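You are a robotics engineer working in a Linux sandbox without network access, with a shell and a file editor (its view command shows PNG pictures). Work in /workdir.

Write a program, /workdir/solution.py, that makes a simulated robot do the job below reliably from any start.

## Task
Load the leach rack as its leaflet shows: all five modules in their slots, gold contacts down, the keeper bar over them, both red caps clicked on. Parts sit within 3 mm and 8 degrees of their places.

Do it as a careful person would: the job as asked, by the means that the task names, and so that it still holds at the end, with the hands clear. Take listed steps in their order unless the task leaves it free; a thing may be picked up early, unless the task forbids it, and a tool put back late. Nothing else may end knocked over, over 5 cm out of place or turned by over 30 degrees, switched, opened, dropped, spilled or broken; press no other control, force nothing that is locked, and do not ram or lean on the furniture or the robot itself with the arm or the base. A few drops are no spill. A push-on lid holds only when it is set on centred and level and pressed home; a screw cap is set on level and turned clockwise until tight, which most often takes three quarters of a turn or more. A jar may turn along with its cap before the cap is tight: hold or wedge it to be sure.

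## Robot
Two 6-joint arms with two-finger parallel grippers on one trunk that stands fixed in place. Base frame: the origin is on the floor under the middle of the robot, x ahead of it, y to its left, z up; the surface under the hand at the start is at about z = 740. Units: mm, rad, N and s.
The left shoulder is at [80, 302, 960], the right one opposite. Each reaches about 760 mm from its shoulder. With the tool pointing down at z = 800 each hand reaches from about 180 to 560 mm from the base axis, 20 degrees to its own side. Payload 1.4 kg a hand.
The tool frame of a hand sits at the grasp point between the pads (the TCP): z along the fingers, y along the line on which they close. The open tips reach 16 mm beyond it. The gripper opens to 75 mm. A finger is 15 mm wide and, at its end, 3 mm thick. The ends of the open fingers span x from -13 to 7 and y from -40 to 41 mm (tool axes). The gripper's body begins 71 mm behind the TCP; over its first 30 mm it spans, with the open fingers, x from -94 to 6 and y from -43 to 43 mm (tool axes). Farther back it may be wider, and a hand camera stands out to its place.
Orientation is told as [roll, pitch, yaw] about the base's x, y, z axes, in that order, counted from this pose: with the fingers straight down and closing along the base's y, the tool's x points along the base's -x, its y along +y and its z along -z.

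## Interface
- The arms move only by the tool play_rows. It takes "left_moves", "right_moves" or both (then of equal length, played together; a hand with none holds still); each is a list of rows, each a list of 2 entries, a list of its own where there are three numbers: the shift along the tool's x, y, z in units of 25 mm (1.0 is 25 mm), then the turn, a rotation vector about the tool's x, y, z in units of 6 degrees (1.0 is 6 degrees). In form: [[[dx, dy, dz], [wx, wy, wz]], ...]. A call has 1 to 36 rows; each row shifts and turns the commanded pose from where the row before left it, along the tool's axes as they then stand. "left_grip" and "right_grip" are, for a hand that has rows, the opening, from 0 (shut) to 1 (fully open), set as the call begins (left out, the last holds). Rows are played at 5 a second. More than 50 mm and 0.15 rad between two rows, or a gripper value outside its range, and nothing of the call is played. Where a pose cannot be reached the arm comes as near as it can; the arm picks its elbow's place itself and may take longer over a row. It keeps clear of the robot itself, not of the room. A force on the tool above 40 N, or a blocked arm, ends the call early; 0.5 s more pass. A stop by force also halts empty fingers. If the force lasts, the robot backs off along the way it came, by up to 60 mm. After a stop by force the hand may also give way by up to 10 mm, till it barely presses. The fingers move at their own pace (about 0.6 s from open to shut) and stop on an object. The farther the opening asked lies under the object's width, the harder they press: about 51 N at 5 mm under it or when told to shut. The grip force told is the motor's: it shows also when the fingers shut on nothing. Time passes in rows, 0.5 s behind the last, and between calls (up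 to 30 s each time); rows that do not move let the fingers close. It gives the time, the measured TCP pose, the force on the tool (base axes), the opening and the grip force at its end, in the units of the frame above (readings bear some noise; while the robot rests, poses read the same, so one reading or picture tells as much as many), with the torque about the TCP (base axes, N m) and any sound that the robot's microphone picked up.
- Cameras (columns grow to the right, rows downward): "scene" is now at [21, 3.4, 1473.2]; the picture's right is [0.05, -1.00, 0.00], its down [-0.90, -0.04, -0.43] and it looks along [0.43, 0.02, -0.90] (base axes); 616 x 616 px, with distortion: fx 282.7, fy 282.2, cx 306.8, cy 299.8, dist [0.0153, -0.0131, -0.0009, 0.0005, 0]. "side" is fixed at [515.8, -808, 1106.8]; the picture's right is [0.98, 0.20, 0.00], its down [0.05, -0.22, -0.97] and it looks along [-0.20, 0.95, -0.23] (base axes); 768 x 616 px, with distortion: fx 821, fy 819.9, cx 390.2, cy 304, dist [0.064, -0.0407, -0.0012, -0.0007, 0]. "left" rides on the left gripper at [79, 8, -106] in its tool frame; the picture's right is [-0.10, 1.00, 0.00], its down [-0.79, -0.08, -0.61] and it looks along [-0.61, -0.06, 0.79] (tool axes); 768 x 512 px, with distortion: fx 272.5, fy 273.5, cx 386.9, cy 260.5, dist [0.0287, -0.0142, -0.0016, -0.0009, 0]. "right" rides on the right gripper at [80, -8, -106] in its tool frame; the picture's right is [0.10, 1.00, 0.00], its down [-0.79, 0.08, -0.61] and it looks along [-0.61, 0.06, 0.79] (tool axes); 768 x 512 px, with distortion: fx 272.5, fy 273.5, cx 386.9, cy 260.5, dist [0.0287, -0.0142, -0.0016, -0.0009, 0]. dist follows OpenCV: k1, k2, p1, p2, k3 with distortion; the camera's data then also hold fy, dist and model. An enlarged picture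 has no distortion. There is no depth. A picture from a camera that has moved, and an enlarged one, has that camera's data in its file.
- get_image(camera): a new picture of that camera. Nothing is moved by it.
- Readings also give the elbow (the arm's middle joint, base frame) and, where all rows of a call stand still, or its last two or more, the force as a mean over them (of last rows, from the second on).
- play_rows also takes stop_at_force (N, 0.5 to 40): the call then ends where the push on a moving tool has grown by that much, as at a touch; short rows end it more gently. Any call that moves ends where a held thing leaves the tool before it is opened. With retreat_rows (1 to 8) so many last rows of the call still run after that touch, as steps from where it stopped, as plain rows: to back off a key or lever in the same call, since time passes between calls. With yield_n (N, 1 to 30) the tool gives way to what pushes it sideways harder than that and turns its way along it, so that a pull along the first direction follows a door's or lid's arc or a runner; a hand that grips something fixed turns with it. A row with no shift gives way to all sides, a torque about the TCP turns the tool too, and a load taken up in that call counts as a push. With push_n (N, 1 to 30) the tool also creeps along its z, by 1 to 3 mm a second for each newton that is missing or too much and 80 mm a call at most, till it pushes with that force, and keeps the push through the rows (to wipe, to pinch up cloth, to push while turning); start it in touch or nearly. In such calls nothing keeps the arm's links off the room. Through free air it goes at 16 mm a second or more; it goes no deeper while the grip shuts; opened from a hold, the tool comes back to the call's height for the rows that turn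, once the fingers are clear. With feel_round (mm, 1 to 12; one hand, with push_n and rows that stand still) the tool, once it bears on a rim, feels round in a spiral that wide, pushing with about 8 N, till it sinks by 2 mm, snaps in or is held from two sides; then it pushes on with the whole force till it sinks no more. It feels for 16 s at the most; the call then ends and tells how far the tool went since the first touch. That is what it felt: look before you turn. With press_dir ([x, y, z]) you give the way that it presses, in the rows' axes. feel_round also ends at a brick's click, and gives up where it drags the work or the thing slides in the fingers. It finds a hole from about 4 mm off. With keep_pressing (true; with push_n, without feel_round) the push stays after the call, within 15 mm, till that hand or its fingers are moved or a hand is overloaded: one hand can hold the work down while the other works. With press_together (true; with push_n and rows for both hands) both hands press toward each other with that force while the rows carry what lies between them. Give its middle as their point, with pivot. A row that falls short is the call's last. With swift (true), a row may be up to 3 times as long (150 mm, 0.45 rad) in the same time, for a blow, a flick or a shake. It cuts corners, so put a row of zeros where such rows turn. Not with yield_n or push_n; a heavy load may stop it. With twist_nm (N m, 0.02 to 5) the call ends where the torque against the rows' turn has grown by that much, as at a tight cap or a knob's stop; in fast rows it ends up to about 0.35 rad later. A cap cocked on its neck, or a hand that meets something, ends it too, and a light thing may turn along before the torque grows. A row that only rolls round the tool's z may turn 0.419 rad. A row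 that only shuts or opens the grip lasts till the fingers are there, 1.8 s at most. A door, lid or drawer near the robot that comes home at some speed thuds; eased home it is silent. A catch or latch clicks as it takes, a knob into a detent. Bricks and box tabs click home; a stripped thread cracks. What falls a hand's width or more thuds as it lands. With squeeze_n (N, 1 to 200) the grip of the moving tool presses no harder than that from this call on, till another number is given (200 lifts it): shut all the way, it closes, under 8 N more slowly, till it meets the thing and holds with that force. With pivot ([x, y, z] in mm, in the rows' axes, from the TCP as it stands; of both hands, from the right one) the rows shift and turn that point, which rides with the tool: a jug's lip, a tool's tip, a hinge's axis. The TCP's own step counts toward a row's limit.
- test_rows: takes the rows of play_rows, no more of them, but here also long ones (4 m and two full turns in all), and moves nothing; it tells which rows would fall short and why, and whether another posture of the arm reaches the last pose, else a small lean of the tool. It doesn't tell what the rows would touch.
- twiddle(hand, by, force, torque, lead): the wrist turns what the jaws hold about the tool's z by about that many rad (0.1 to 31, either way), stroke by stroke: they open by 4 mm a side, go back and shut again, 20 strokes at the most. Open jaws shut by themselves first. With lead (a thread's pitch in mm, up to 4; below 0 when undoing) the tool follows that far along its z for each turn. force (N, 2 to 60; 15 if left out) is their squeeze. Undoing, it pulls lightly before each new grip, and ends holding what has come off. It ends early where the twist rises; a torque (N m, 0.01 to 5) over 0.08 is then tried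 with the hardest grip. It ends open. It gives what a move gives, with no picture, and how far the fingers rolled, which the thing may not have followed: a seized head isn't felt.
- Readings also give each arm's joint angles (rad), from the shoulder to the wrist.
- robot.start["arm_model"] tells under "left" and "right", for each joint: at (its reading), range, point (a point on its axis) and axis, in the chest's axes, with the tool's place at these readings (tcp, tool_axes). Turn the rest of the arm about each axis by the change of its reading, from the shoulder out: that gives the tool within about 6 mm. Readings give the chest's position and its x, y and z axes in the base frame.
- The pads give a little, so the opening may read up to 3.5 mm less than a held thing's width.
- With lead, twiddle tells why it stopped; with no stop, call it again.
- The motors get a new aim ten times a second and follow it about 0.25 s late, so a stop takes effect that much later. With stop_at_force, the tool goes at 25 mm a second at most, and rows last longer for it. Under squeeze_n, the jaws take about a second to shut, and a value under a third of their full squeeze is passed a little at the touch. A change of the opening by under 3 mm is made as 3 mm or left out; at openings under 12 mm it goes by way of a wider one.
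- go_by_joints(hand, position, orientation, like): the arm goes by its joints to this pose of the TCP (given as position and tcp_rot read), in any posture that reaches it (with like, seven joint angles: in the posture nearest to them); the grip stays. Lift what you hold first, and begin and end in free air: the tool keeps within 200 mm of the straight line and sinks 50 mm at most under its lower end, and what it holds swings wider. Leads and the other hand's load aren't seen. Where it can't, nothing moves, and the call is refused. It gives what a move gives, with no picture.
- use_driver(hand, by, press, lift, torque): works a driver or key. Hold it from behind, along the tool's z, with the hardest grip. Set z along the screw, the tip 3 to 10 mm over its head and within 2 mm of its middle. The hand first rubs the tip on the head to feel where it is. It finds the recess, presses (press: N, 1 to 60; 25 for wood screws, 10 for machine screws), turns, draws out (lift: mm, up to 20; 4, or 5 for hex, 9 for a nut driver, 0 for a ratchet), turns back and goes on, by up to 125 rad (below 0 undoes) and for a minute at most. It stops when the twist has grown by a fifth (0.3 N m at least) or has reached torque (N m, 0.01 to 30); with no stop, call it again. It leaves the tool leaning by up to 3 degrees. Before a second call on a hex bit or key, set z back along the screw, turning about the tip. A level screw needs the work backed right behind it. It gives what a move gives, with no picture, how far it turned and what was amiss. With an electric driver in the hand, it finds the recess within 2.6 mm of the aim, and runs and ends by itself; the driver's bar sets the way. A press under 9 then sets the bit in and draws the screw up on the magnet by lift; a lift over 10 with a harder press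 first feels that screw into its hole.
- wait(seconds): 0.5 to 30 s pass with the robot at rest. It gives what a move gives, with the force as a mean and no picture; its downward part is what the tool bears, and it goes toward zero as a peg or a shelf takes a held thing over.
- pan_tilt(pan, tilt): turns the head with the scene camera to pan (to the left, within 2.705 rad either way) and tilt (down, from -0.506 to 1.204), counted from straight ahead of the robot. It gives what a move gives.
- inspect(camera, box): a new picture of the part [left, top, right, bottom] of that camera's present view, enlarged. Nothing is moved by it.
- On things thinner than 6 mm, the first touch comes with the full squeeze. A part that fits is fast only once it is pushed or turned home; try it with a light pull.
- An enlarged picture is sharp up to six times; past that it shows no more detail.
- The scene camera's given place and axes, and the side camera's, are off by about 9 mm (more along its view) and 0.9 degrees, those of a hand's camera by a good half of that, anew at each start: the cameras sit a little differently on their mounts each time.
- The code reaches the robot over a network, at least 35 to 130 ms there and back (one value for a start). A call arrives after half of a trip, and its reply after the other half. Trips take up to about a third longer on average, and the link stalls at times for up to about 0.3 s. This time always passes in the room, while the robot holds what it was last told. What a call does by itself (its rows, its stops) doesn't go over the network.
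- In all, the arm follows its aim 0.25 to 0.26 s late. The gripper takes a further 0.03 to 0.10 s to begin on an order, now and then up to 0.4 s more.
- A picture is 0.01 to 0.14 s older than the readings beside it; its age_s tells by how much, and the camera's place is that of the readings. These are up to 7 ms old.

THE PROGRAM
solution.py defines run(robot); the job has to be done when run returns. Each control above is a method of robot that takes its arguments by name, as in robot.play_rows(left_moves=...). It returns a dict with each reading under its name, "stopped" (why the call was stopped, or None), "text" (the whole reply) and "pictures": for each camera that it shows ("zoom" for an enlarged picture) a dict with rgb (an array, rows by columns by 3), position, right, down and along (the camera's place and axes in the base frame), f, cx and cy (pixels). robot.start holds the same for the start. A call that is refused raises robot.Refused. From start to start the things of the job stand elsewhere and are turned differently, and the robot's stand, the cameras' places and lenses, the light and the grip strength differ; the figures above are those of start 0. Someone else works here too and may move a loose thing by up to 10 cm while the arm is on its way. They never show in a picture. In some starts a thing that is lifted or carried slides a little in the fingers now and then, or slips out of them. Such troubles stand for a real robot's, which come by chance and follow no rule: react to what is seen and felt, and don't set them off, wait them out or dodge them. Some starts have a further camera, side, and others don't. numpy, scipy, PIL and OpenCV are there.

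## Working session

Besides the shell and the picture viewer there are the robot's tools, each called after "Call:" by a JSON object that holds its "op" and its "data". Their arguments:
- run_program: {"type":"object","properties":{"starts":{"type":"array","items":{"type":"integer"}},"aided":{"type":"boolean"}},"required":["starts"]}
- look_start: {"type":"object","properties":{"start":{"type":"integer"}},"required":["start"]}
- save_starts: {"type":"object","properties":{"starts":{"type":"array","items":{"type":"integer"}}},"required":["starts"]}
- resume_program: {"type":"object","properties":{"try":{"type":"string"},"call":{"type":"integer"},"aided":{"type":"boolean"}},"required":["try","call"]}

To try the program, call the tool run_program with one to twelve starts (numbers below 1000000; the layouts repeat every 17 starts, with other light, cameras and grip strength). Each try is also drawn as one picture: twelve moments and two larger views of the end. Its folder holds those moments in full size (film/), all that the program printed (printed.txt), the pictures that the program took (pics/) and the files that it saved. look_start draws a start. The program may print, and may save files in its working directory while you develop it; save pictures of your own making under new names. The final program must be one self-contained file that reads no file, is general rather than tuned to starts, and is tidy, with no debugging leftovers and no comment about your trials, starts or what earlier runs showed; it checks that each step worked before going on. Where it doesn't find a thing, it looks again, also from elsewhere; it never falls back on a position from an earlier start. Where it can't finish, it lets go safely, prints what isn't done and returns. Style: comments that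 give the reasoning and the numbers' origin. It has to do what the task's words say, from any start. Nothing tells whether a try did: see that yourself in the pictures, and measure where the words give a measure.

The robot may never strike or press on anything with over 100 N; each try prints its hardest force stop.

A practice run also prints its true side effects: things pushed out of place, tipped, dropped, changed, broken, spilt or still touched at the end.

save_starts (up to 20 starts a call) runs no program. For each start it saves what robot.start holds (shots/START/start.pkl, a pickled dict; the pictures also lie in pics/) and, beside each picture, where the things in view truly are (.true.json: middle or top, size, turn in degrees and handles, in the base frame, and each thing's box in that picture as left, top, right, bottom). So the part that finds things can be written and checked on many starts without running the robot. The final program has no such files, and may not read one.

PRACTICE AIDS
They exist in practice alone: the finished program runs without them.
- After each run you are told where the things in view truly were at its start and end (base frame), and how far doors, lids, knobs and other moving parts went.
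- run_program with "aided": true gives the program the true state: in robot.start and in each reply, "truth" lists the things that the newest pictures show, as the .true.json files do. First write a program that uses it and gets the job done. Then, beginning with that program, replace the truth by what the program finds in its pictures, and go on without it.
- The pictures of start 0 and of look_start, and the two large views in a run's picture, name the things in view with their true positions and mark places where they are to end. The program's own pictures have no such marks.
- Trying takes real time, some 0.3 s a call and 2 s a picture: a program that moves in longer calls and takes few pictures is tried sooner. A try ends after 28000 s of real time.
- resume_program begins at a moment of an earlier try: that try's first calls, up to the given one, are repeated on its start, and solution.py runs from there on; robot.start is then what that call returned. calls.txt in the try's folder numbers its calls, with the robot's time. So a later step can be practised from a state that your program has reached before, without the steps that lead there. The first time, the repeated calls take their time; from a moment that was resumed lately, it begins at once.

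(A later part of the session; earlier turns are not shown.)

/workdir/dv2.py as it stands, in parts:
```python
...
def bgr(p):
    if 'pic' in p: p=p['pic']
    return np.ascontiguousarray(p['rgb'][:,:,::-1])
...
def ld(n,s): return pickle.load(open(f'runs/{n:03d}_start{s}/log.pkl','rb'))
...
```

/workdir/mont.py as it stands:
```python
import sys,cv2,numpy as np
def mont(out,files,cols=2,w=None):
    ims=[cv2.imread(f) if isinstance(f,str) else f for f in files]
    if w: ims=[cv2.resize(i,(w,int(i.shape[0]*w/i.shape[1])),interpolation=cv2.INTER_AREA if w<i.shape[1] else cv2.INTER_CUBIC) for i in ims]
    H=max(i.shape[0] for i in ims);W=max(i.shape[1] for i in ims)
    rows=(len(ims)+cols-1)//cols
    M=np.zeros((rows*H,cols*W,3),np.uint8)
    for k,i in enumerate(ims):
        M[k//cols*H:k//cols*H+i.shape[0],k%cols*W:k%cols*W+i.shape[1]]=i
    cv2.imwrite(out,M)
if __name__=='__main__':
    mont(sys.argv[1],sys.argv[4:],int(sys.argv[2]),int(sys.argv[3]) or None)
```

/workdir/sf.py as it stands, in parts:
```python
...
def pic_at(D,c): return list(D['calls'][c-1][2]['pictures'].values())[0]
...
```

```bash
cd /workdir; sed -n 346,680p src/d_job.py
```

```text
            if fit.share[0] < 0.55:
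                break
            # A cap that has not clicked stands 1.8 mm high; the picture alone must be sure of less.
            unheard = shape is CAP and self.sounds["snap"] - self.sounds["pop"] < number - MODULES
            if rise > (0.7 if unheard else 3):
                self.loose = [(shape, fit.pose)] + [pair for pair in self.loose if pair[0].name != shape.name]
                break
            self.seated.append((shape, seat))

    # ------------------------------------------------------------ choosing hand and grip

    def strain(self, arm, goal, opening, things):
        """How hard a tool pose is on reach, joint limits and elbow room; infinite where it won't do."""
        q, error = arm.chain.solve(shifted(goal, Z * 45), arm.chain.zero)
        margin = np.minimum(q - arm.chain.low, arm.chain.high - q)
        if error > 0.1 or margin[2] < 0.25 or margin.min() < 0.12:
            return np.inf
        hand = gripper(opening)
        room = min([clearance(hand, goal, STAND, np.eye(4)) - 12]
                   + [clearance(hand, goal, shape, pose) for shape, pose in things
                      if np.linalg.norm(pose[:3, 3] - goal[:3, 3]) < 130 + shape.size[:2].max() / 2])
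        if room < 1:
            return np.inf
        outside = self.board is not None and clearance(hand, goal, MARGINS, self.board) < 0
        return (0.5 / margin[2]) ** 2 + (0.15 / np.delete(margin, 2).min()) ** 2 + (3 / room) ** 2 + 5 * outside

    def grips(self, shape):
        """All ways to grip the thing, as (cost, arm, grasp, opening)."""
        sides = (0, 90, 180, 270) if shape is CAP_ON_SIDE else (0,)
        for (rank, (tip, offset, opening)), lean, side, arm in itertools.product(
                enumerate(HANDLING[shape].grips), LEANS, sides, self.arms):
            grasp = level([0, 0, 0], side * DEG) @ grasp_of(tip, lean * DEG, offset)
            yield ((lean + 12) / 22) ** 2 + 0.3 * rank, arm, grasp, opening

    def plan(self, shape, pose, seat, rack):
        """The easiest way to take the part from its pose to a seat, given in the frame of a rack standing there."""
        ground = [(BOARD, self.board), (TABLE, self.board)]
        at_start = self.surroundings(without=pose) + ground
        at_seat = self.surroundings(rack, without=pose) + ground

        def doubts(goal):
            """A grip like one that has failed is tried again only when others have, too."""
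            return 2 * sum(np.all(np.abs(gap(goal, other)) < spread(15, 6)) for other in self.failed)

        best = NO_PLAN
        for cost, arm, grasp, opening in self.grips(shape):
            if cost > best.cost:
                continue
            taking, start = min(((self.strain(arm, way @ grasp, opening, at_start) + doubts(way @ grasp), way)
                                 for way in turned(shape, pose)), key=lambda pair: pair[0])
            if cost + taking < best.cost:
                putting, end = min(((self.strain(arm, rack @ way @ grasp, HANDLING[shape].free, at_seat), way)
                                    for way in turned(shape, seat)), key=lambda pair: pair[0])
                best = cheapest([best, Plan(cost + taking + putting, arm, start, end, grasp, opening)])
        return best

    def choose(self, shape, seat, rack):
        """The easiest plan for any of the loose parts that belong in this seat."""
        return cheapest(self.plan(shape, pose, seat, rack) for kind, pose in self.loose if kind is shape)

    # ------------------------------------------------------------ taking and seating a part

    def take(self, shape, plan):
        """Grip the part and give its pose in the tool frame; None for a cap that lies otherwise than thought."""
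        arm, pose, views = plan.arm, plan.pose, []
        say(shape.name, arm.side, round(plan.cost, 2), pose[:3, 3].round(), 'lean', round(np.arcsin(plan.grasp[0, 2]) / DEG), plan.grasp[:3, 3].round(1), plan.opening, 'yaws', round(yaw_of(plan.pose) / DEG), round(yaw_of(plan.seat) / DEG), shape.ways)
        self.loose = [pair for pair in self.loose if np.linalg.norm((pair[1] - pose)[:3, 3]) > 1]
        others = [thing for thing in self.surroundings() if thing[0] is not RACK or shape is not RACK]
        self.failed.append(pose @ plan.grasp)
        doubt = spread([4, 6, 1.5], {BAR: 5, CAP_ON_SIDE: [0.5, 0.5, 15]}.get(shape, [1, 0.3, 4]))
        for rise in (60, 0, 0, 0, 0, 0):
            arm.approach(shifted(pose @ plan.grasp, Z * rise), 30 if rise else 38,
                         self.travel_height if rise else None, plan.opening)
            views[1:] = [arm.picture(np.vstack([square(corner, 15) for corner in apply(pose, shape.corners)]))]
            alone = settle(shape, pose, views[-1], others, 12 if rise else 5, doubt)
            # The first look and the latest lie apart, so together they tell the distance.
            fit = Fit(shape, plan.pose, doubt, views, others, alone.pose)
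            if shape.name == CAP.name:
                kind, place, share = cap_attitude(shape, fit.pose, views, others)
                if share > 0.5 and (kind is not shape or not kind.round and place[:3, 0] @ pose[:3, 0] < 0.9):
                    say('   lies otherwise', kind.ways, kind is CAP, place[:3, 3].round(), round(yaw_of(place) / DEG))
                    self.failed.pop()
                    self.loose.append((kind, place))
                    return None
            pose = fit.pose
            off = gap(pose @ frame(plan.grasp[:3, 3]), arm.pose @ frame(rotation=plan.grasp[:3, :3].T))
            say('   take', len(_Rec.log), rise, dg(off), np.round(alone.share + fit.share, 2), dg(gap(plan.pose, pose)))
            if alone.share[0] < 0.3:
                raise Trouble(f"the {shape.name} is not where it was")
            if not rise and np.all(np.abs(off[:3]) < [2.5, 2, 1.5]):
                break
        arm.grip(0)
        if not holds(arm, shape):
            arm.grip(plan.opening)
            raise Trouble(f"the fingers missed the {shape.name}")
        self.failed.pop()
        return inverse(arm.pose) @ pose

    def release(self, arm, shape):
        """Take the push off, open the fingers and draw them straight up."""
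        arm.wanted = arm.motors
        arm.play([arm.wanted - arm.lags()] * 2)
        arm.grip(HANDLING[shape].free)
        arm.slide(Z * 40)

    def set_down(self, arm, shape, goal):
        """Let go of the held part with the tool at the goal; if it lands on something, try again first."""
        try:
            for _ in range(6):
                arm.approach(goal, 38, self.travel_height)
                if arm.pose[2, 3] < goal[2, 3] + 4:
                    break
        finally:
            self.release(arm, shape)

    def measure(self, arm, shape, held):
        """The rack and the held part as they now are, in this arm's reckoning."""
        if not holds(arm, shape):
            raise Trouble(f"the {shape.name} has slipped out of the fingers")
        part = arm.pose @ between_pads(held)
        near = arm.picture(np.vstack([apply(self.rack, RACK.corners), apply(part, shape.corners)]))
        far = self.head.picture(square(self.rack[:3, 3] + Z * 30, 105))
        far.hiding = near.hiding
        hidden = self.surroundings()[1:] + [(shape, part)]
        by_hand = settle(RACK, self.rack, near, hidden, 6, spread([4, 4, 1.5], [0.5, 0.5, 2]))
        by_head = settle(RACK, self.rack, far, hidden, 6, STANDING)
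        if by_hand.share[0] < 0.5:
            raise Trouble("the rack is not where it was")
        if by_head.share[0] > 0.7:      # the arm may hide the rack from the scene camera
            self.rack = by_head.pose
        rack = by_hand.pose
        far.pose = rack @ inverse(self.rack) @ far.pose
        hidden = self.surroundings(rack)
        # The pads fix the part sideways; in their plane it may have slid or turned. The hand camera
        # sees a module edge on, so there the scene camera leads the search.
        doubt = spread([1.5, 0.3, 1] if shape is CAP else [3, 0.3, 2], [0.4, 2, 0.4])
        fit = Fit(shape, part, doubt, [near, far], hidden)
        for step, enough in ((1, 1.8), (2.5, 1.0)):
            if sum(fit.share) < enough:
                steps = grid(x=(10 * step, step), z=(8 * step, step), pitch=(8 * step * DEG, 2 * step * DEG))
                start = search(shape, part, far if shape in HOLDERS else near, hidden, steps, step)
                slid = Fit(shape, start, doubt, [near, far], hidden)
                if sum(slid.share) > sum(fit.share) + 0.15:
                    fit = slid
                    say('     slid', step)
        say('   measure', len(_Rec.log), np.round(by_hand.share + by_head.share, 2), dg(gap(self.rack, rack)), np.round(fit.share, 2), dg(gap(part, fit.pose)))
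        return rack, inverse(arm.pose) @ fit.pose

    def lower(self, shape, plan, held):
        """Bring the held part over its seat, by sight, and let it down into it.

        The arm comes to rest a good millimetre off, anew each time, and a seat takes about as much.
        """
        arm, sink, rack, snaps = plan.arm, HANDLING[shape].sink, self.rack, self.sounds["snap"]
        for attempt in range(30):
            rise = sink + (4 if attempt else 20)
            hover = shifted(plan.seat, Z * rise)
            arm.approach(rack @ hover @ inverse(held), height=None if attempt else self.travel_height)
            rack, held = self.measure(arm, shape, held)
            off = ends_off(shape, rack @ hover, arm.pose @ held)
            say('  hover', off.ravel().round(1))
            if not attempt or np.any(np.abs(off) > np.array([1, 0.9, 3]) + min(0.06 * attempt, 0.7)):
                continue
            arm.slide(-Z * (rise + 2), step=7)
            if self.sounds["snap"] > snaps:
                return
            rack, held = self.measure(arm, shape, held)
            off = ends_off(shape, rack @ plan.seat, arm.pose @ held)
            say('  down', dg(gap(rack @ plan.seat, arm.pose @ held)), arm.reply[arm.side + '_contact_force'])
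            # A part that has missed stays up by its whole sink, at one end at least, or goes down beside.
            if np.all(np.abs(off) < [5, 2.5, 6]):
                return
        raise Trouble(f"the {shape.name} does not go into its place")

    def click(self, arm, snaps):
        """Press the held cap down by steps till it snaps; more than that could pry it off again."""
        for force in (7, 10, 13, 16, 20):
            if self.sounds["snap"] > snaps:
                break
            arm.press(force)
            say('  press', force, arm.reply[arm.side + '_contact_force'], self.sounds["snap"])

    def load(self, shape, seat):
        """Take a loose part to this seat."""
        plan = self.choose(shape, seat, self.rack)
        if plan.arm is None:
            raise Trouble(f"no {shape.name} is within reach")
        arm, snaps = plan.arm, self.sounds["snap"]
        held = self.take(shape, plan)
        if held is None:
            return
        origin = arm.pose
        # A cap that sits on its post already only needs the push.
        on_post = shape is CAP and np.linalg.norm((self.rack @ seat - plan.pose)[:3, 3]) < 4
        for tries_left in () if on_post else (2, 1, 0):
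            try:
                self.lower(shape, plan, held)
                break
            except Trouble as trouble:
                say('TROUBLE in lower', len(_Rec.log), trouble)
                if not holds(arm, shape):
                    raise
                if not tries_left:
                    self.set_down(arm, shape, origin)
                    raise
                self.take_stock()
        try:
            if shape is CAP:
                self.click(arm, snaps)
        finally:
            self.release(arm, shape)

    def turn_cap(self):
        """Turn a fallen cap a quarter toward standing, or else lay it where the hand can do that."""
        shape, pose = next(pair for pair in self.loose if pair[0].name == CAP.name)
        things = self.surroundings(without=pose)
        spots = [self.board @ frame([x, y, 0]) for x in (-90, -30, 30) for y in range(-210, 211, 60)]
        spots = [spot for spot in spots if all(clearance(CAP, spot, *thing) > 25 for thing in things)]
        spots.sort(key=lambda spot: np.linalg.norm(spot[:2, 3] - [360, np.sign(pose[1, 3]) * 150]))
        seats = [inverse(self.rack) @ spot @ level([0, 0, 0], yaw * DEG)
                 for spot in spots[:2] for yaw in range(0, 360, 45)]
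        # The leans allow 70 degrees. It then stands on its rim, and falls the rest when let go.
        tipped = frame(Z * 9.5, rot(-Y * 70 * DEG)) @ frame(-CAP_MIDDLE)
        plan = cheapest(self.plan(shape, pose, seat @ tipped, self.rack) for seat in seats)
        if plan.arm is None:
            plans = (self.plan(shape, pose, seat, self.rack) for seat in seats)
            plan = cheapest(plan._replace(cost=plan.cost + self.plan(shape, self.rack @ plan.seat, plan.seat @ tipped,
                                                                     self.rack).cost) for plan in plans if plan.arm)
        if plan.arm is None:
            raise Trouble("a cap has fallen over where the hands cannot turn it")
        held = self.take(shape, plan)
        if held is not None:
            self.set_down(plan.arm, shape, self.rack @ plan.seat @ inverse(held))

    def place_rack(self, seats, choices):
        """Draw the rack nearer by its post, or slide it back, as little from its place as these seats allow."""
        def moved(drawn):
            return shifted(self.rack, X * (self.drawn - drawn))

        def hardest(drawn):
            if drawn != self.drawn and any(clearance(RACK, moved(way), *thing) < 3
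                                           for way in np.linspace(self.drawn, drawn, 4)[1:]
                                           for thing in self.loose + self.holders):
                return np.inf
            return max(min(self.choose(shape, seat, moved(drawn)).cost, 99) for shape, seat in seats)

        costs = {}
        for drawn in choices:
            costs[drawn] = hardest(drawn)
            if costs[drawn] < 3.4:      # about the cost of a 40 degree lean with the elbow still well bent
                break
        drawn = min(costs, key=costs.get)
        say('place_rack', costs)
        if abs(drawn - self.drawn) < 6 or costs[drawn] == np.inf:
            return
        things = self.surroundings()
        plan = cheapest(Plan(cost + self.strain(arm, self.rack @ grasp, opening, things)
                             + self.strain(arm, moved(drawn) @ grasp, opening, []),
                             arm, self.rack, np.eye(4), grasp, opening)
                        for cost, arm, grasp, opening in self.grips(RACK))
        if plan.cost == np.inf:
            raise Trouble("the rack's post is out of reach")
        arm = plan.arm
        self.take(RACK, plan)
        start, shift = arm.pose[:3, 3], X * (self.drawn - drawn)
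        try:
            # The soft joints give by 10 to 30 mm before the rack follows, so the rest is asked for again.
            for _ in range(4):
                rest = (start + shift - arm.pose[:3, 3]) * [1, 1, 0]
                if np.linalg.norm(rest) < 3:
                    break
                arm.slide(rest, step=6)
        finally:
            shift = (arm.pose[:3, 3] - start) * [1, 1, 0]
            self.rack, self.drawn = shifted(self.rack, shift), self.drawn - shift[0]
            self.release(arm, RACK)
        self.take_stock()
        say('rack now', self.rack[:3, 3], yaw_of(self.rack) / DEG, self.drawn)

    # ------------------------------------------------------------ the whole

    def next_step(self):
        """Do what the first empty seat needs."""
        done = len(self.seated)
        shape, seat = SEATS[done]
        wanted = [kind for kind, _ in SEATS[done:]]
        if not self.knows(wanted):
            self.survey(wanted)
        kinds = [kind for kind, _ in self.loose if kind.name == shape.name]
        if not kinds:
            raise Trouble(f"no {shape.name} is to be seen")
        if done == 0:
            self.place_rack([SEATS[0], SEATS[len(LONG_SLOTS)]], (0, 35, 60, 75))
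        elif done == MODULES and self.drawn > 41:
            # Bar and caps are within reach at 35 mm, which leaves the rack inside the 5 cm allowed.
            self.place_rack([SEATS[MODULES]], (35,))
        if shape in kinds:
            self.load(shape, seat)
        else:
            self.turn_cap()

    def work(self):
        for tries_left, y in zip((3, 2, 1, 0), (0, 0, 300, -300)):
            try:
                self.calibrate(np.array([470, y, PLATE_Z]))
                break
            except Trouble as trouble:
                print('TROUBLE', len(_Rec.log), trouble) # dev
                if not tries_left:
                    raise
        say(self.rack[:3, 3], round(yaw_of(self.rack) / DEG, 1), [a.offsets.round(3) for a in self.arms])
        trouble = Trouble("the steps do not get on")
        for _ in range(3 * len(SEATS)):
            try:
                self.take_stock()
                if len(self.seated) == len(SEATS):
                    return
                self.next_step()
            except Trouble as setback:
                print('TROUBLE', len(_Rec.log), setback) # dev
                trouble, self.loose = setback, []
        raise trouble


def run(robot):
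    job = Job(robot)
    try:
        job.work()
        print("The rack is loaded: five modules, the keeper bar and both caps.")
    except (Trouble, robot.Refused) as trouble:
        missing = collections.Counter(shape.name for shape, _ in SEATS[len(job.seated):])
        print(f"Not finished: {trouble}. Not in place:", ", ".join(f"{n} x {name}" for name, n in missing.items()))
        for arm in job.arms:
            with contextlib.suppress(Trouble, robot.Refused):
                job.park(arm)
```

```bash
cd /workdir; cat dv2.py; cat sf.py; cat t11.py; cat t18.py; ls runs | tail -20
```

```text
import pickle,glob,sys,cv2,numpy as np
from mont import mont
np.set_printoptions(suppress=True,precision=3,linewidth=170)
def rdir(n=None,k=0):
    return sorted(glob.glob('runs/*'))[-1] if n is None else (sorted(glob.glob(f'runs/{n:03d}_*'))[k] if k<=0 else f'runs/{n:03d}_start{k}')
def load(n=None,k=0): return pickle.load(open(rdir(n,k)+'/log.pkl','rb'))
def bgr(p):
    if 'pic' in p: p=p['pic']
    return np.ascontiguousarray(p['rgb'][:,:,::-1])
def allpics(D): return [(i+1,n,kw,list(r['pictures'].values())[0]) for i,(n,kw,r) in enumerate(D['calls']) if n in('get_image','inspect')]
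from core import *
def draw(view,items,k=1,crop=None):
    im=cv2.resize(np.ascontiguousarray(view.rgb[:,:,::-1]).astype(np.uint8),None,fx=k,fy=k,interpolation=cv2.INTER_CUBIC);U=[]
    for shape,pose,others,col in items:
        P=shape.outline(view,pose,others)[0] if others is not None else shape.wire
        for u in view.pixels(apply(pose,P)):
            if np.abs(u).max()<5000: cv2.circle(im,tuple((((u+.5)*k-.5)*16).astype(int)),14,col,-1,cv2.LINE_AA,4)
    if crop is not None: im=im[int(crop[1]*k):int(crop[3]*k),int(crop[0]*k):int(crop[2]*k)]
    return im
def dg(v): return np.r_[v[:3],v[3:]/DEG].round(2)
RK={0:(420,70),1:(520,-80),5:(520,-80),2:(470,-30),10:(470,-30),3:(570,20),4:(470,20),9:(470,20),6:(420,-80),7:(420,-80),8:(470,70),12:(470,70),15:(470,70),11:(520,-30),13:(420,-30),14:(470,-130),16:(420,20)}
def ld(n,s): return pickle.load(open(f'runs/{n:03d}_start{s}/log.pkl','rb'))
def nt(D,t): return [n for n in D['notes'] if n['tag']==t]
# show fits: python sf.py run start callfrom callto [shape]
from dv2 import *
def pic_at(D,c): return list(D['calls'][c-1][2]['pictures'].values())[0]
def fits(D,a,b,name=None):
    out={}
    for n in D['notes']:
        if n['tag']=='fit' and a<=n['call']<=b and (name is None or name in n['shape']):
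            for (c,P),pts,sh in zip(n['views'],n['points'],n['share']): out.setdefault(c,[]).append((n,P,pts,sh))
    ims=[]
    for c in sorted(out):
        p=pic_at(D,c);im=bgr(p).copy();y=14
        for n,P,pts,sh in out[c]:
            col=(0,255,255) if n['shape'] in('rack','board') else (255,0,255)
            for u in View(p,P).pixels(apply(n['pose'],pts)): cv2.circle(im,tuple((u*16).astype(int)),12,col,-1,cv2.LINE_AA,4)
            cv2.putText(im,'%d %s %.2f'%(c,n['shape'],sh),(3,y),0,.5,(0,0,255),1);y+=15
        ims.append(im)
    return ims
if __name__=='__main__':
    A=sys.argv;D=pickle.load(open(f'runs/{int(A[1]):03d}_start{A[2]}/log.pkl','rb'));ims=fits(D,int(A[3]),int(A[4]),A[5] if len(A)>5 else None)
    print(len(ims));ims=ims[-12:];mont('v/a.png',ims,3 if len(ims)>4 else 2,600 if len(ims)>4 else None)
from dv2 import *
import json,time
def fake(s):
    st=pickle.load(open(f'shots/{s}/start.pkl','rb'))
    class R: start=st
    job=Job(R);job.rack=level([*RK[s%17],756.3],0);job.board=level([RK[s%17][0]-30,RK[s%17][1],748.3],0)
    T={}
    for f in glob.glob(f'shots/{s}/pics/*.true.json'):
        for t in json.load(open(f))['things']: T[(t['name'],tuple(t.get('centre',[0])))]=t
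    for t in T.values():
        sh={'scrap module':LONG,'laptop scrap module':SHORT,'keeper bar':BAR,'post cap':CAP}.get(t['name'])
        if sh:
            c=np.array(t['centre']);job.loose.append((sh,level(c-Z*sh.size[2]/2,(t['yaw']+(90 if sh is BAR else 0))*DEG)))
            if sh in HOLDERS: job.holders.append((HOLDERS[sh],job.loose[-1][1]))
    return job
if __name__=='__main__':
  for s in map(int,sys.argv[1:]):
    for pull in (0,30,45,60,75):
        job=fake(s);t0=time.time();job.rack=shifted(job.rack,-X*pull);out=[];ok=True
        for shape,seat in SEATS:
            pl=[(job.plan(shape,p,seat,job.rack),p) for k,p in job.loose if k is shape];pl=[x for x in pl if x[0]]
            if not pl: out.append('--');ok=False;job.seated.append((shape,seat));continue
            p,pose=min(pl,key=lambda x:x[0].cost);job.loose=[x for x in job.loose if x[1] is not pose];job.seated.append((shape,seat))
            out.append('%s%d/%.1f'%(p.arm.side[0],np.arcsin(p.grasp[0,2])/DEG+.5,p.cost));ok&=p.cost<3
        print(s,RK[s],pull,' '.join(out),'%.0fs'%(time.time()-t0),flush=True)
        if ok: break
from t11 import *
import core
core.say=lambda *a:None
def show(p,job): 
    if p.arm is None: return 'none'
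    f=lambda T:'yaw %d lean %d at %s'%(np.arctan2(T[1,1],T[0,1])/DEG-90,np.arcsin(-T[2,0]*-1)/DEG,T[:3,3].round())
    return '%s %.1f pick %s put %s tilt %d'%(p.arm.side,p.cost,f(p.pose@p.grasp),f(job.rack@p.seat@p.grasp),np.arccos(min(1,p.seat[2,2]))/DEG)
for s,kind,pos,yaw in ((1,CAP_ON_SIDE,(643,-287,740.3),3),(1,CAP_ON_SIDE,(679,-340,740.3),-36),(1,CAP_ON_SIDE,(643,-287,740.3),90),(3,CAP_ON_SIDE,(430,-80,748.3),180),(13,CAP_ON_SIDE,(286,-151,748.3),0),(1,CAP_ON_SIDE,(643,-287,740.3),45),(1,CAP_ON_SIDE,(398,-108,748.3),-45)):
    job=fake(s);job.loose=[(kind,level(pos,yaw*DEG))];job.seated=SEATS[:7];t0=time.time()
    def take(shape,plan): print(s,pos,yaw,show(plan,job),'%.0fs'%(time.time()-t0))
    job.take=take
    try: job.turn_cap()
    except Trouble as t: print(s,pos,yaw,t)
017_start16
017_start3
017_start6
017_start8
018_start1
018_start10
018_start12
018_start13
018_start2
018_start5
018_start7
018_start9
019_start1
020_start1
020_start9
021_start1
021_start14
021_start18
021_start3
022_start1
```

```bash
cd /workdir; grep -n "" runs/021_start18/said.txt | tail -90 | cut -c1-170
```

```text
503:     attitude [0.68 0.78] [1.   0.89]
504:     hole 21 42
505:   take 732 0 [-0.1 -2.4 -0.8 -0.0 0.2 -0.7] [0.86 1.   0.84] [0.3 0.4 -1.0 -0.0 0.0 -1.1]
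506:     attitude [0.61 0.72] [1.   0.62]
507:     hole 17 37
508:   take 734 0 [-0.2 -0.4 0.2 0.2 -0.1 1.4] [0.88 0.98 0.55] [0.5 0.5 -1.4 -0.0 0.0 -2.8]
509:  check 741 cap 0.0 [0.]
510:     attitude [0.68] [1.]
511:     attitude [0.66] [1.]
512:     attitude [0.] [0.67]
513:     attitude [0.52] [0.77]
514:     hole 114 77
515:survey 2 [('cap', array([ 395., -113.,  747.])), ('cap', array([635., -91., 739.]))]
516:cap right 1.17 [ 395. -113.  747.] lean 12 [-2.7  0.  21.6] 36 yaws 77 30 12
517:     attitude [0.39] [1.]
518:   lies otherwise 1 False [ 395. -112.  747.] -42
519:  check 748 cap 0.0 [0.]
520:cap right 12.44 [635. -91. 739.] lean 42 [-10.    0.   25.7] 27 yaws 58 90 12
521:     attitude [0.] [0.]
522:     hole 122 122
523:   take 750 60 [4.4 -1.6 64.3 0.4 0.0 -0.1] [0. 0.] [0.0 0.0 0.0 0.0 0.0 0.0]
524:TROUBLE 750 the cap is not where it was
525:  check 752 cap 0.0 [0.]
526:     attitude [0.69] [1.]
527:     hole 16 53
528:     attitude [0.74] [1.]
529:     hole 18 60
530:     attitude [0.] [0.17]
531:     hole 61 66
532:     attitude [0.56] [0.75]
533:     hole 120 87
534:survey 2 [('cap', array([ 395., -113.,  747.]))]
535:cap right 1.17 [ 395. -113.  747.] lean 12 [-2.7  0.  21.6] 36 yaws 76 30 12
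536:     attitude [0.45] [1.]
537:   lies otherwise 1 False [ 395. -112.  747.] 136
538:  check 759 cap 0.0 [0.]
539:cap right 1.9 [ 395. -112.  747.] lean -22 [ 5.3 -0.  20.5] 36 yaws 136 -45 1
540:     attitude [0.88] [1.]
541:     hole 27 51
542:   lies otherwise 1 False [ 395. -111.  747.] -45
543:  check 763 cap 0.0 [0.]
544:cap right 3.13 [ 395. -111.  747.] lean -22 [ 5.3 -0.  20.5] 36 yaws -45 -45 1
545:     attitude [0.88] [1.]
546:     hole 72 73
547:   take 766 60 [-1.7 1.8 60.2 -0.4 -0.3 -1.2] [1. 1.] [0.9 -1.4 -0.2 -0.0 -0.0 1.3]
548:     attitude [0.88 0.66] [1.   0.84]
549:     hole 60 58
550:   take 768 0 [-4.0 -0.4 -1.3 -0.3 0.0 -0.3] [0.8  1.   0.81] [2.0 -1.3 1.3 -0.0 -0.0 1.8]
551:     attitude [0.86 0.69] [1.   0.84]
552:     hole 58 58
553:   take 770 0 [-0.2 0.4 1.0 -0.2 -0.1 -0.1] [0.86 1.   0.84] [1.6 -1.3 0.7 -0.0 -0.0 2.0]
554:  [stopped] 777 play_rows stopped in row 17 (right hand): the force on the tool passed its limit at 40 N (the readings are from after the stop); the commanded pose is
555:TROUBLE 780 the right arm was stopped: stopped in row 17 (right hand): the force on the tool passed its limit at 40 N (the readings are from after the stop); the comm
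556:  check 785 cap 0.0 [0.]
557:     attitude [0.97] [1.]
558:     hole 179 179
559:     attitude [1.] [0.94]
560:     hole 179 179
561:     attitude [0.] [0.17]
562:     attitude [0.48] [0.74]
563:survey 2 [('cap', array([ 398., -111.,  747.]))]
564:cap right 1.17 [ 398. -111.  747.] lean 12 [-2.7  0.  21.6] 36 yaws 56 30 12
565:     attitude [0.98] [0.84]
566:     hole 130 133
567:   take 790 60 [-1.9 -0.2 55.0 -0.1 0.3 -1.3] [0.98 0.98] [0.0 1.4 0.1 0.2 0.0 0.4]
568:     attitude [0.98 0.98] [0.8  0.89]
569:     hole 130 132
570:   take 792 0 [-2.5 -1.6 -2.1 0.3 -0.0 0.4] [0.95 0.97 0.95] [-0.0 1.5 -0.0 -0.3 0.0 -0.8]
571:     attitude [0.97 1.  ] [0.81 0.92]
572:     hole 130 132
573:   take 794 0 [-3.5 1.2 -2.7 -0.2 0.0 -0.4] [0.97 0.94 0.98] [-0.2 1.6 0.3 -0.1 0.0 -0.9]
574:     attitude [0.97 0.98] [0.8  0.92]
575:     hole 130 132
576:   take 796 0 [-0.4 2.1 -2.2 -0.4 0.1 -2.4] [0.95 0.95 1.  ] [0.2 1.6 -0.2 0.1 0.0 1.2]
577:     attitude [0.98 0.88] [0.78 0.91]
578:     hole 131 133
579:   take 798 0 [0.5 -0.5 -3.0 0.2 0.1 0.7] [0.95 1.   0.91] [-0.0 1.5 -0.1 -0.2 0.0 0.2]
580:     attitude [0.98 0.95] [0.84 0.89]
581:     hole 130 132
582:   take 800 0 [-1.8 -0.0 -2.2 -0.0 0.3 -1.0] [0.97 1.   0.97] [-0.1 1.5 0.2 -0.0 0.0 0.6]
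583:   measure 804 [1. 1.] [-1.1 0.7 0.3 0.2 0.1 0.1] [1.   0.95] [-0.1 0.0 -0.7 0.0 0.2 0.0]
584:  hover [ 1.   0.5 -2.4  1.   0.5 -2.4]
585:   measure 807 [1. 1.] [-1.1 0.8 0.5 0.1 0.1 0.1] [1. 1.] [0.2 0.1 -0.0 -0.0 -0.2 0.0]
586:  hover [ 0.4  0.7 -0.9  0.4  0.7 -0.9]
587:   measure 810 [1. 1.] [-1.0 0.8 0.2 0.1 0.0 0.1] [1.  0.9] [0.5 0.1 0.2 -0.0 -1.1 0.0]
588:  down [0.9 0.1 0.7 -0.1 -1.5 -0.1] [2.4, 1.0, 3.3]
589:  [811 heard: snap]
590:  press 7 [-2.0, -0.7, 13.4] 2
591:  check 816 cap 0.7 [0.97]
592:The rack is loaded: five modules, the keeper bar and both caps.
```

```bash
cd /workdir; head -30 runs/021_start14/said.txt | cut -c1-170; python sf.py 21 14 80 84
```

```text
[ 466.573 -129.692  754.24 ] 0.1 [array([-0.003,  0.015, -0.005,  0.016, -0.006, -0.058]), array([-0.003,  0.001,  0.011,  0.004, -0.003,  0.024])]
  check 34 long module 0.0 [0.]
     attitude [1.] [1.]
     hole 192 190
     attitude [0.97] [0.83]
     hole 165 165
     attitude [1.] [1.]
     hole 189 189
survey 2 [('keeper bar', array([ 468., -362.,  746.])), ('cap', array([ 549., -309.,  746.])), ('short module', array([ 478., -260.,  746.])), ('short module', array([ 47
place_rack {0: 0.9400346610663181}
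long module right 0.94 [436.   5. 746.] lean 22 [-5.3  0.  33. ] 28 yaws 0 90 2
   take 39 60 [-1.2 -3.6 59.9 0.3 0.0 -0.3] [0.68 0.68] [1.7 2.8 0.0 -0.2 0.0 0.4]
   take 41 0 [-0.2 0.8 1.2 0.4 -0.3 0.4] [0.85 0.68 0.85] [2.0 2.7 -0.6 -0.4 0.1 0.2]
   measure 45 [1. 1.] [0.8 -0.6 -0.4 0.0 -0.1 0.1] [0.68 1.  ] [-2.5 -0.1 3.4 0.1 0.1 -0.0]
  hover [-3.1  0.9  4.9 -3.1  1.2  3.7]
   measure 48 [0.99 1.  ] [0.4 -0.3 -0.4 0.0 -0.1 0.0] [0.65 0.99] [0.1 -0.0 -0.1 0.1 -0.1 0.2]
  hover [-0.1 -0.3 -0.4 -0.1 -0.6 -0.1]
   measure 51 [0.99 1.  ] [0.2 -0.4 -0.8 -0.0 -0.1 0.0] [0.97 1.  ] [0.3 0.1 -0.4 0.0 -0.2 0.2]
  down [-0.1 -0.2 0.5 0.1 -0.6 0.1] [-0.6, 0.0, 3.6]
  check 56 long module 0.7 [0.99]
long module right 0.83 [437.  51. 746.] lean 22 [-5.3  0.  33. ] 28 yaws 0 90 2
   take 58 60 [-1.2 -3.6 61.3 0.2 -0.0 0.1] [0.68 0.69] [1.6 2.4 0.0 -0.2 0.0 -0.1]
   take 60 0 [-0.1 1.1 0.0 -0.1 -0.1 0.3] [0.81 0.71 0.82] [1.6 2.5 0.2 -0.1 0.0 -0.2]
   measure 64 [1. 1.] [0.3 -0.4 -0.2 0.1 -0.1 0.0] [0.68 0.85] [-2.6 -0.1 2.6 0.1 0.5 0.1]
  hover [-2.4  0.9  2.8 -2.4  1.5  0.9]
   measure 67 [0.96 0.99] [-0.2 0.2 0.1 0.1 -0.1 0.1] [0.58 1.  ] [0.1 0.1 0.6 0.0 -0.3 0.2]
  hover [-0.1 -0.4 -1.2 -0.1  0.2 -0.8]
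   measure 70 [0.94 0.98] [-0.1 -0.1 -0.2 0.0 -0.1 0.0] [0.68 1.  ] [0.2 -0.1 0.3 0.1 -0.3 0.2]
  down [-0.2 -0.2 0.9 -0.0 -0.8 0.1] [-0.5, -0.3, 4.5]
  check 75 long module 1.1 [1.]
3
```

```bash
cd /workdir; sed -n 30,45p runs/021_start14/said.txt | cut -c1-170; grep -n -v -E "attitude|hole|measure|hover|take " runs/021_start18/said.txt | cut -c1-150 | head -90
```

```text
  check 75 long module 1.1 [1.]
long module right 6.8 [446.  98. 738.] lean 32 [-7.8  0.  32.9] 28 yaws -1 90 2
   take 77 60 [2.5 -2.6 61.1 0.0 -0.1 -0.8] [0.62 0.62] [-1.9 3.0 -0.1 0.1 -0.0 0.6]
   take 79 0 [-6.9 -1.3 -0.5 0.5 -0.2 0.2] [0.3  0.35 0.58] [5.5 5.2 1.2 -0.3 0.1 0.4]
   take 81 0 [3.7 -0.5 2.9 0.2 0.2 -1.8] [0.4  0.34 0.34] [2.6 6.4 0.6 -0.0 -0.0 2.2]
   take 83 0 [-1.3 -0.5 -2.7 0.2 0.2 1.6] [0.18 0.21 0.53] [4.2 6.9 0.8 -0.2 0.0 0.8]
TROUBLE 83 the long module is not where it was
  check 85 long module 0.0 [0.]
     attitude [1.] [1.]
     hole 192 189
     attitude [0.98] [0.86]
     hole 164 165
     attitude [1.] [1.]
     hole 190 190
survey 2 [('keeper bar', array([ 468., -362.,  746.])), ('cap', array([ 549., -309.,  746.])), ('short module', array([ 478., -305.,  746.])), ('short module', array([ 47
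long module right 6.72 [442.  97. 738.] lean 22 [-25.3   0.   33. ] 28 yaws 0 90 2
1:[519.335 -83.042 754.789] -0.5 [array([ 0.039, -0.002,  0.011, -0.037,  0.069, -0.038]), array([-0.003,  0.009, -0.003,  0.014,  0.016,  0.003])]
2:  check 33 long module 0.0 [0.]
29:survey 11 [('cap', array([ 443., -292.,  747.])), ('cap', array([ 640., -291.,  739.])), ('short module', array([ 529., -214.,  747.])), ('short mo
30:place_rack {0: 2.7009404383629576}
31:long module right 2.7 [493.  53. 747.] lean 32 [-7.8  0.  32.9] 28 yaws -1 90 2
46:  down [-0.1 0.2 0.6 0.4 -0.4 0.1] [3.4, 1.5, 4.6]
47:  check 78 long module 1.0 [1.]
48:long module right 2.5 [496.  98. 747.] lean 32 [-47.8   0.   32.9] 28 yaws -1 90 2
53:     slid 1
59:  down [0.3 -0.2 0.6 0.4 0.1 -0.0] [-0.5, 0.3, 3.9]
60:  check 100 long module 0.8 [1.]
61:long module left 1.82 [492. 142. 747.] lean 32 [-7.8  0.  32.9] 28 yaws -1 -90 2
75:  down [0.3 0.4 0.7 0.1 -0.9 0.0] [1.2, -0.7, 3.0]
76:  check 128 long module 1.4 [1.]
77:short module right 1.57 [ 529. -214.  747.] lean 22 [-5.3  0.  33. ] 28 yaws 0 90 2
89:  down [0.4 0.1 0.4 -0.0 0.4 -0.2] [-0.3, 0.4, 3.0]
90:  check 153 short module 1.0 [1.]
91:short module right 0.95 [ 525. -262.  747.] lean 22 [-5.3  0.  33. ] 28 yaws -1 90 2
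102:  down [-0.0 0.0 0.7 0.5 0.1 -0.0] [2.0, 1.6, 3.4]
103:  check 177 short module 0.8 [0.96]
104:keeper bar right 1.52 [ 344. -218.  739.] lean 22 [-5.3  0.  29. ] 38 yaws -67 0 2
116:  down [0.6 -0.9 0.9 0.5 -1.6 -0.2] [-6.2, -2.8, 2.2]
117:  check 202 keeper bar 0.6 [0.84]
118:cap right 2.13 [ 443. -292.  747.] lean 32 [-7.8  0.  21.9] 36 yaws -73 30 12
132:  down [0.1 -0.1 5.2 0.2 -0.1 0.2] [0.1, 0.5, 1.5]
133:  [220 heard: snap]
134:  press 7 [-5.5, -1.2, 7.7] 1
135:  check 225 cap -0.1 [1.]
136:cap right 2.14 [ 640. -291.  739.] lean 32 [-7.8  0.  21.9] 36 yaws 1 -30 12
150:  down [2.1 1.8 8.8 0.2 -0.8 0.2] [-0.6, 1.7, 7.0]
154:  down [1.7 1.2 8.6 0.3 -0.6 0.2] [1.9, 4.6, 8.4]
160:  down [1.9 1.3 8.7 0.5 0.2 0.4] [-0.4, 2.7, 6.8]
164:  down [-0.1 0.7 8.8 0.3 0.4 0.4] [-2.9, -0.2, 6.7]
168:  down [1.5 1.4 8.8 0.4 -0.2 0.2] [-2.1, -0.8, 7.4]
172:  down [0.6 0.0 8.9 0.4 -0.2 0.3] [-0.6, 0.5, 7.1]
176:  down [0.9 1.5 8.8 0.3 -0.4 0.2] [-0.3, -0.1, 7.2]
180:  down [1.3 0.4 8.8 0.3 -0.5 0.3] [0.9, 2.5, 7.1]
184:  down [1.6 0.1 8.8 0.5 0.4 -0.1] [0.9, 1.8, 7.3]
188:  down [1.7 0.5 8.7 0.5 -0.9 0.1] [-0.6, 0.9, 7.1]
192:  down [0.1 0.9 8.8 0.2 0.2 0.2] [1.8, 2.4, 7.0]
196:  down [2.5 0.6 8.8 0.3 -0.5 0.4] [0.1, 1.1, 7.5]
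200:  down [0.1 1.1 8.9 0.6 -0.6 0.1] [-0.6, 0.4, 6.0]
204:  down [0.6 1.0 9.0 0.4 0.4 0.4] [2.0, 2.4, 7.9]
208:  down [1.2 1.7 9.1 0.3 -0.7 0.1] [-1.8, -0.3, 6.4]
212:  down [1.4 2.1 9.0 0.4 -1.2 0.1] [2.7, 3.8, 8.4]
216:  down [1.5 0.9 8.7 0.4 -0.5 0.0] [-3.1, -0.6, 6.4]
222:  down [0.7 1.5 9.0 0.2 0.0 0.2] [-0.9, 0.7, 6.7]
226:  down [1.2 1.5 8.8 0.3 0.0 0.1] [1.5, 1.4, 7.5]
230:  down [0.7 1.2 8.6 0.3 -0.3 0.3] [-4.4, 0.0, 7.5]
234:  down [1.2 0.6 8.7 0.3 -0.1 0.3] [0.0, 0.8, 7.1]
240:  down [2.1 0.4 8.7 0.3 -0.2 -0.0] [-3.9, -2.6, 5.6]
246:  down [2.3 1.7 8.9 0.0 0.1 0.0] [-1.1, 0.8, 7.1]
250:  down [1.8 1.8 9.1 0.5 0.1 0.1] [-0.3, -0.2, 6.2]
251:TROUBLE in lower 392 the cap does not go into its place
252:  check 394 cap 0.0 [0.]
258:  down [1.5 1.2 9.3 0.2 -0.3 0.3] [-2.2, 0.3, 6.6]
262:  down [1.7 1.8 9.1 0.5 -0.3 0.1] [2.6, 2.9, 7.1]
272:  down [2.9 1.8 8.8 0.4 0.3 0.3] [1.3, 0.5, 6.6]
276:  down [1.7 1.4 8.7 0.3 -0.0 0.2] [-0.5, 0.2, 7.3]
280:  down [0.8 2.0 8.8 0.5 -0.6 0.1] [-4.5, -2.7, 7.0]
284:  down [0.9 -0.1 8.7 -0.0 -0.3 0.1] [-1.2, -1.6, 7.8]
294:  down [2.3 1.1 9.0 0.4 -0.8 0.0] [-0.9, 0.2, 7.0]
298:  down [1.3 2.0 9.0 0.3 0.2 0.3] [0.9, 1.7, 6.4]
304:  down [2.1 1.5 8.7 0.3 -0.5 0.4] [-0.3, 2.5, 7.2]
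308:  down [1.8 2.0 8.9 0.4 -0.1 0.2] [-2.9, -0.7, 7.3]
312:  down [2.6 1.8 8.9 0.7 -0.8 0.4] [1.1, 2.8, 7.3]
316:  down [2.1 0.7 8.6 0.1 -0.4 0.1] [-1.1, 1.1, 6.4]
322:  down [1.1 0.1 9.0 0.2 0.2 -0.0] [-1.8, -2.5, 5.3]
328:  down [1.2 1.2 8.7 0.2 0.3 0.2] [0.3, 2.4, 7.7]
332:  down [2.5 0.1 8.5 0.5 -0.4 0.1] [-0.8, -0.8, 6.8]
336:  down [0.3 0.4 8.8 0.3 -0.5 0.2] [-0.5, 0.0, 6.7]
340:  down [0.9 0.9 9.0 0.4 -0.2 0.2] [-0.1, 0.5, 6.9]
344:  down [2.5 1.4 8.7 0.2 -0.4 0.2] [0.9, 2.7, 7.8]
345:     slid 1
350:TROUBLE in lower 538 the cap does not go into its place
351:  check 540 cap 0.0 [0.]
357:  down [2.5 1.9 8.9 0.3 -0.6 0.1] [0.4, 0.9, 7.7]
367:  down [2.1 2.0 9.0 0.1 -0.6 0.5] [3.8, 3.8, 7.3]
375:  down [2.5 1.5 8.7 0.2 -0.1 0.4] [0.6, 3.2, 7.3]
379:  down [0.6 0.9 9.0 0.3 -0.5 0.3] [-2.6, -0.8, 7.4]
383:  down [1.4 -0.4 9.1 0.3 -0.5 0.1] [-4.1, -2.2, 6.4]
387:  down [2.4 0.6 8.7 0.3 0.4 0.4] [-0.5, 0.4, 8.3]
391:  down [-0.3 1.2 9.3 0.2 0.5 0.2] [-1.4, -0.4, 7.2]
395:  down [1.4 1.9 9.1 0.3 -0.9 0.3] [-0.3, 2.5, 6.4]
399:  down [2.0 1.2 8.9 0.4 0.0 0.3] [-2.0, 1.8, 6.1]
403:  down [1.3 1.3 9.2 0.2 -0.9 0.1] [-2.0, -0.5, 7.2]
409:  down [1.3 2.0 9.0 0.3 -0.3 0.0] [0.5, 0.9, 8.1]
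413:  down [0.7 1.0 9.0 0.4 -0.2 0.3] [-1.2, 0.2, 7.2]
417:  down [1.0 1.7 9.2 0.2 0.1 0.2] [0.4, 0.8, 6.9]
425:  down [2.8 1.2 8.8 0.4 -0.0 0.5] [-0.6, 1.9, 6.9]
```

```bash
cd /workdir; sed -n '136,150p;470,503p' runs/021_start18/said.txt | cut -c1-150; cat > v1.py <<'E'
import sys
from dv2 import *
from sf import pic_at
n,s=int(sys.argv[1]),int(sys.argv[2]);D=ld(n,s)
ims=[]
for c in map(int,sys.argv[3:]):
    while D['calls'][c-1][0] not in('get_image','inspect'): c+=1
    im=bgr(pic_at(D,c)).copy();cv2.putText(im,str(c),(3,20),0,.7,(0,0,255),2);ims.append(im)
mont('v/a.png',ims,3 if len(ims)>4 else 2,600 if len(ims)>4 else None)
E
python v1.py 21 18 227 229 231 235
```

```text
cap right 2.14 [ 640. -291.  739.] lean 32 [-7.8  0.  21.9] 36 yaws 1 -30 12
     attitude [0.94] [1.]
     hole 120 115
   take 227 60 [3.0 0.4 62.8 -0.3 -0.3 -0.2] [0.97 0.97] [-1.6 -1.7 -0.3 0.4 0.0 0.0]
     attitude [0.97 0.31] [0.95 0.56]
     hole 119 116
   take 229 0 [1.0 -1.3 0.3 -0.0 -0.1 0.0] [0.45 0.95 0.28] [-2.0 -1.7 0.1 0.4 0.0 0.0]
   measure 233 [1. 1.] [0.7 1.1 0.6 0.1 0.0 0.1] [0.81 0.69] [0.3 0.2 -0.2 -0.0 0.0 -0.0]
  hover [-1.3 -1.3 -1.5 -1.3 -1.3 -1.5]
   measure 236 [1. 1.] [0.2 1.0 0.5 0.2 -0.0 0.1] [1.   0.83] [0.9 0.0 0.3 -0.0 -0.2 0.0]
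  hover [0.2 1.5 0.7 0.2 1.5 0.7]
   measure 239 [1. 1.] [0.1 1.4 0.5 0.2 0.0 0.1] [0.76 0.92] [0.4 0.2 0.4 -0.0 -0.7 0.0]
  hover [-0.5 -0.1 -0.2 -0.5 -0.1 -0.2]
   measure 242 [1. 1.] [-0.5 1.3 0.2 0.2 -0.1 0.1] [0.72 0.92] [0.6 0.1 0.0 -0.0 -0.2 0.0]
  down [2.1 1.8 8.8 0.2 -0.8 0.2] [-0.6, 1.7, 7.0]
   take 704 60 [1.7 2.8 62.8 -0.1 -0.1 1.2] [0.91 0.91] [-0.4 -0.1 0.2 -0.0 -0.0 -1.2]
     attitude [0.97 0.39] [0.86 0.52]
     hole 24 36
   take 706 0 [-1.0 1.0 3.1 0.2 -0.1 1.0] [0.44 0.89 0.45] [2.0 -0.0 -2.5 -0.0 -0.0 -2.2]
     attitude [0.97 0.3 ] [0.89 0.53]
     hole 25 41
   take 708 0 [2.8 0.4 1.5 0.2 -0.1 -0.9] [0.48 0.89 0.5 ] [0.9 -0.0 -1.1 -0.0 -0.0 -1.4]
     attitude [0.97 0.25] [0.95 0.4 ]
     hole 25 30
   take 710 0 [-0.2 1.3 -1.7 0.1 0.1 1.1] [0.4  0.95 0.34] [0.3 0.0 -0.5 0.0 -0.0 -2.8]
     attitude [0.95 0.38] [0.94 0.52]
     hole 25 39
   take 712 0 [0.4 1.3 3.4 0.3 -0.2 0.5] [0.48 0.91 0.5 ] [1.0 0.1 -1.2 -0.0 -0.0 -3.2]
     attitude [0.97 0.33] [0.97 0.5 ]
     hole 26 34
   take 714 0 [2.0 -0.2 -0.7 -0.0 -0.3 -0.4] [0.48 0.94 0.48] [0.6 0.0 -0.8 -0.0 -0.0 -2.9]
  check 721 cap 0.0 [0.]
     attitude [0.79] [1.]
     hole 16 57
     attitude [0.71] [1.]
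     hole 19 51
     attitude [0.] [0.25]
     attitude [0.48] [0.64]
     hole 115 77
survey 2 [('cap', array([ 395., -114.,  747.]))]
cap right 1.17 [ 395. -114.  747.] lean 12 [-2.7  0.  21.6] 36 yaws 75 30 12
     attitude [0.37] [1.]
   lies otherwise 1 False [ 394. -114.  747.] -44
  check 728 cap 0.0 [0.]
cap right 5.0 [ 394. -114.  747.] lean 12 [-2.7  0.  20.1] 36 yaws -44 -45 1
     attitude [0.65] [1.]
     hole 24 44
   take 730 60 [3.1 -1.3 60.3 0.2 -0.3 1.9] [1. 1.] [-0.3 0.5 0.0 0.0 0.0 -2.0]
     attitude [0.68 0.78] [1.   0.89]
```

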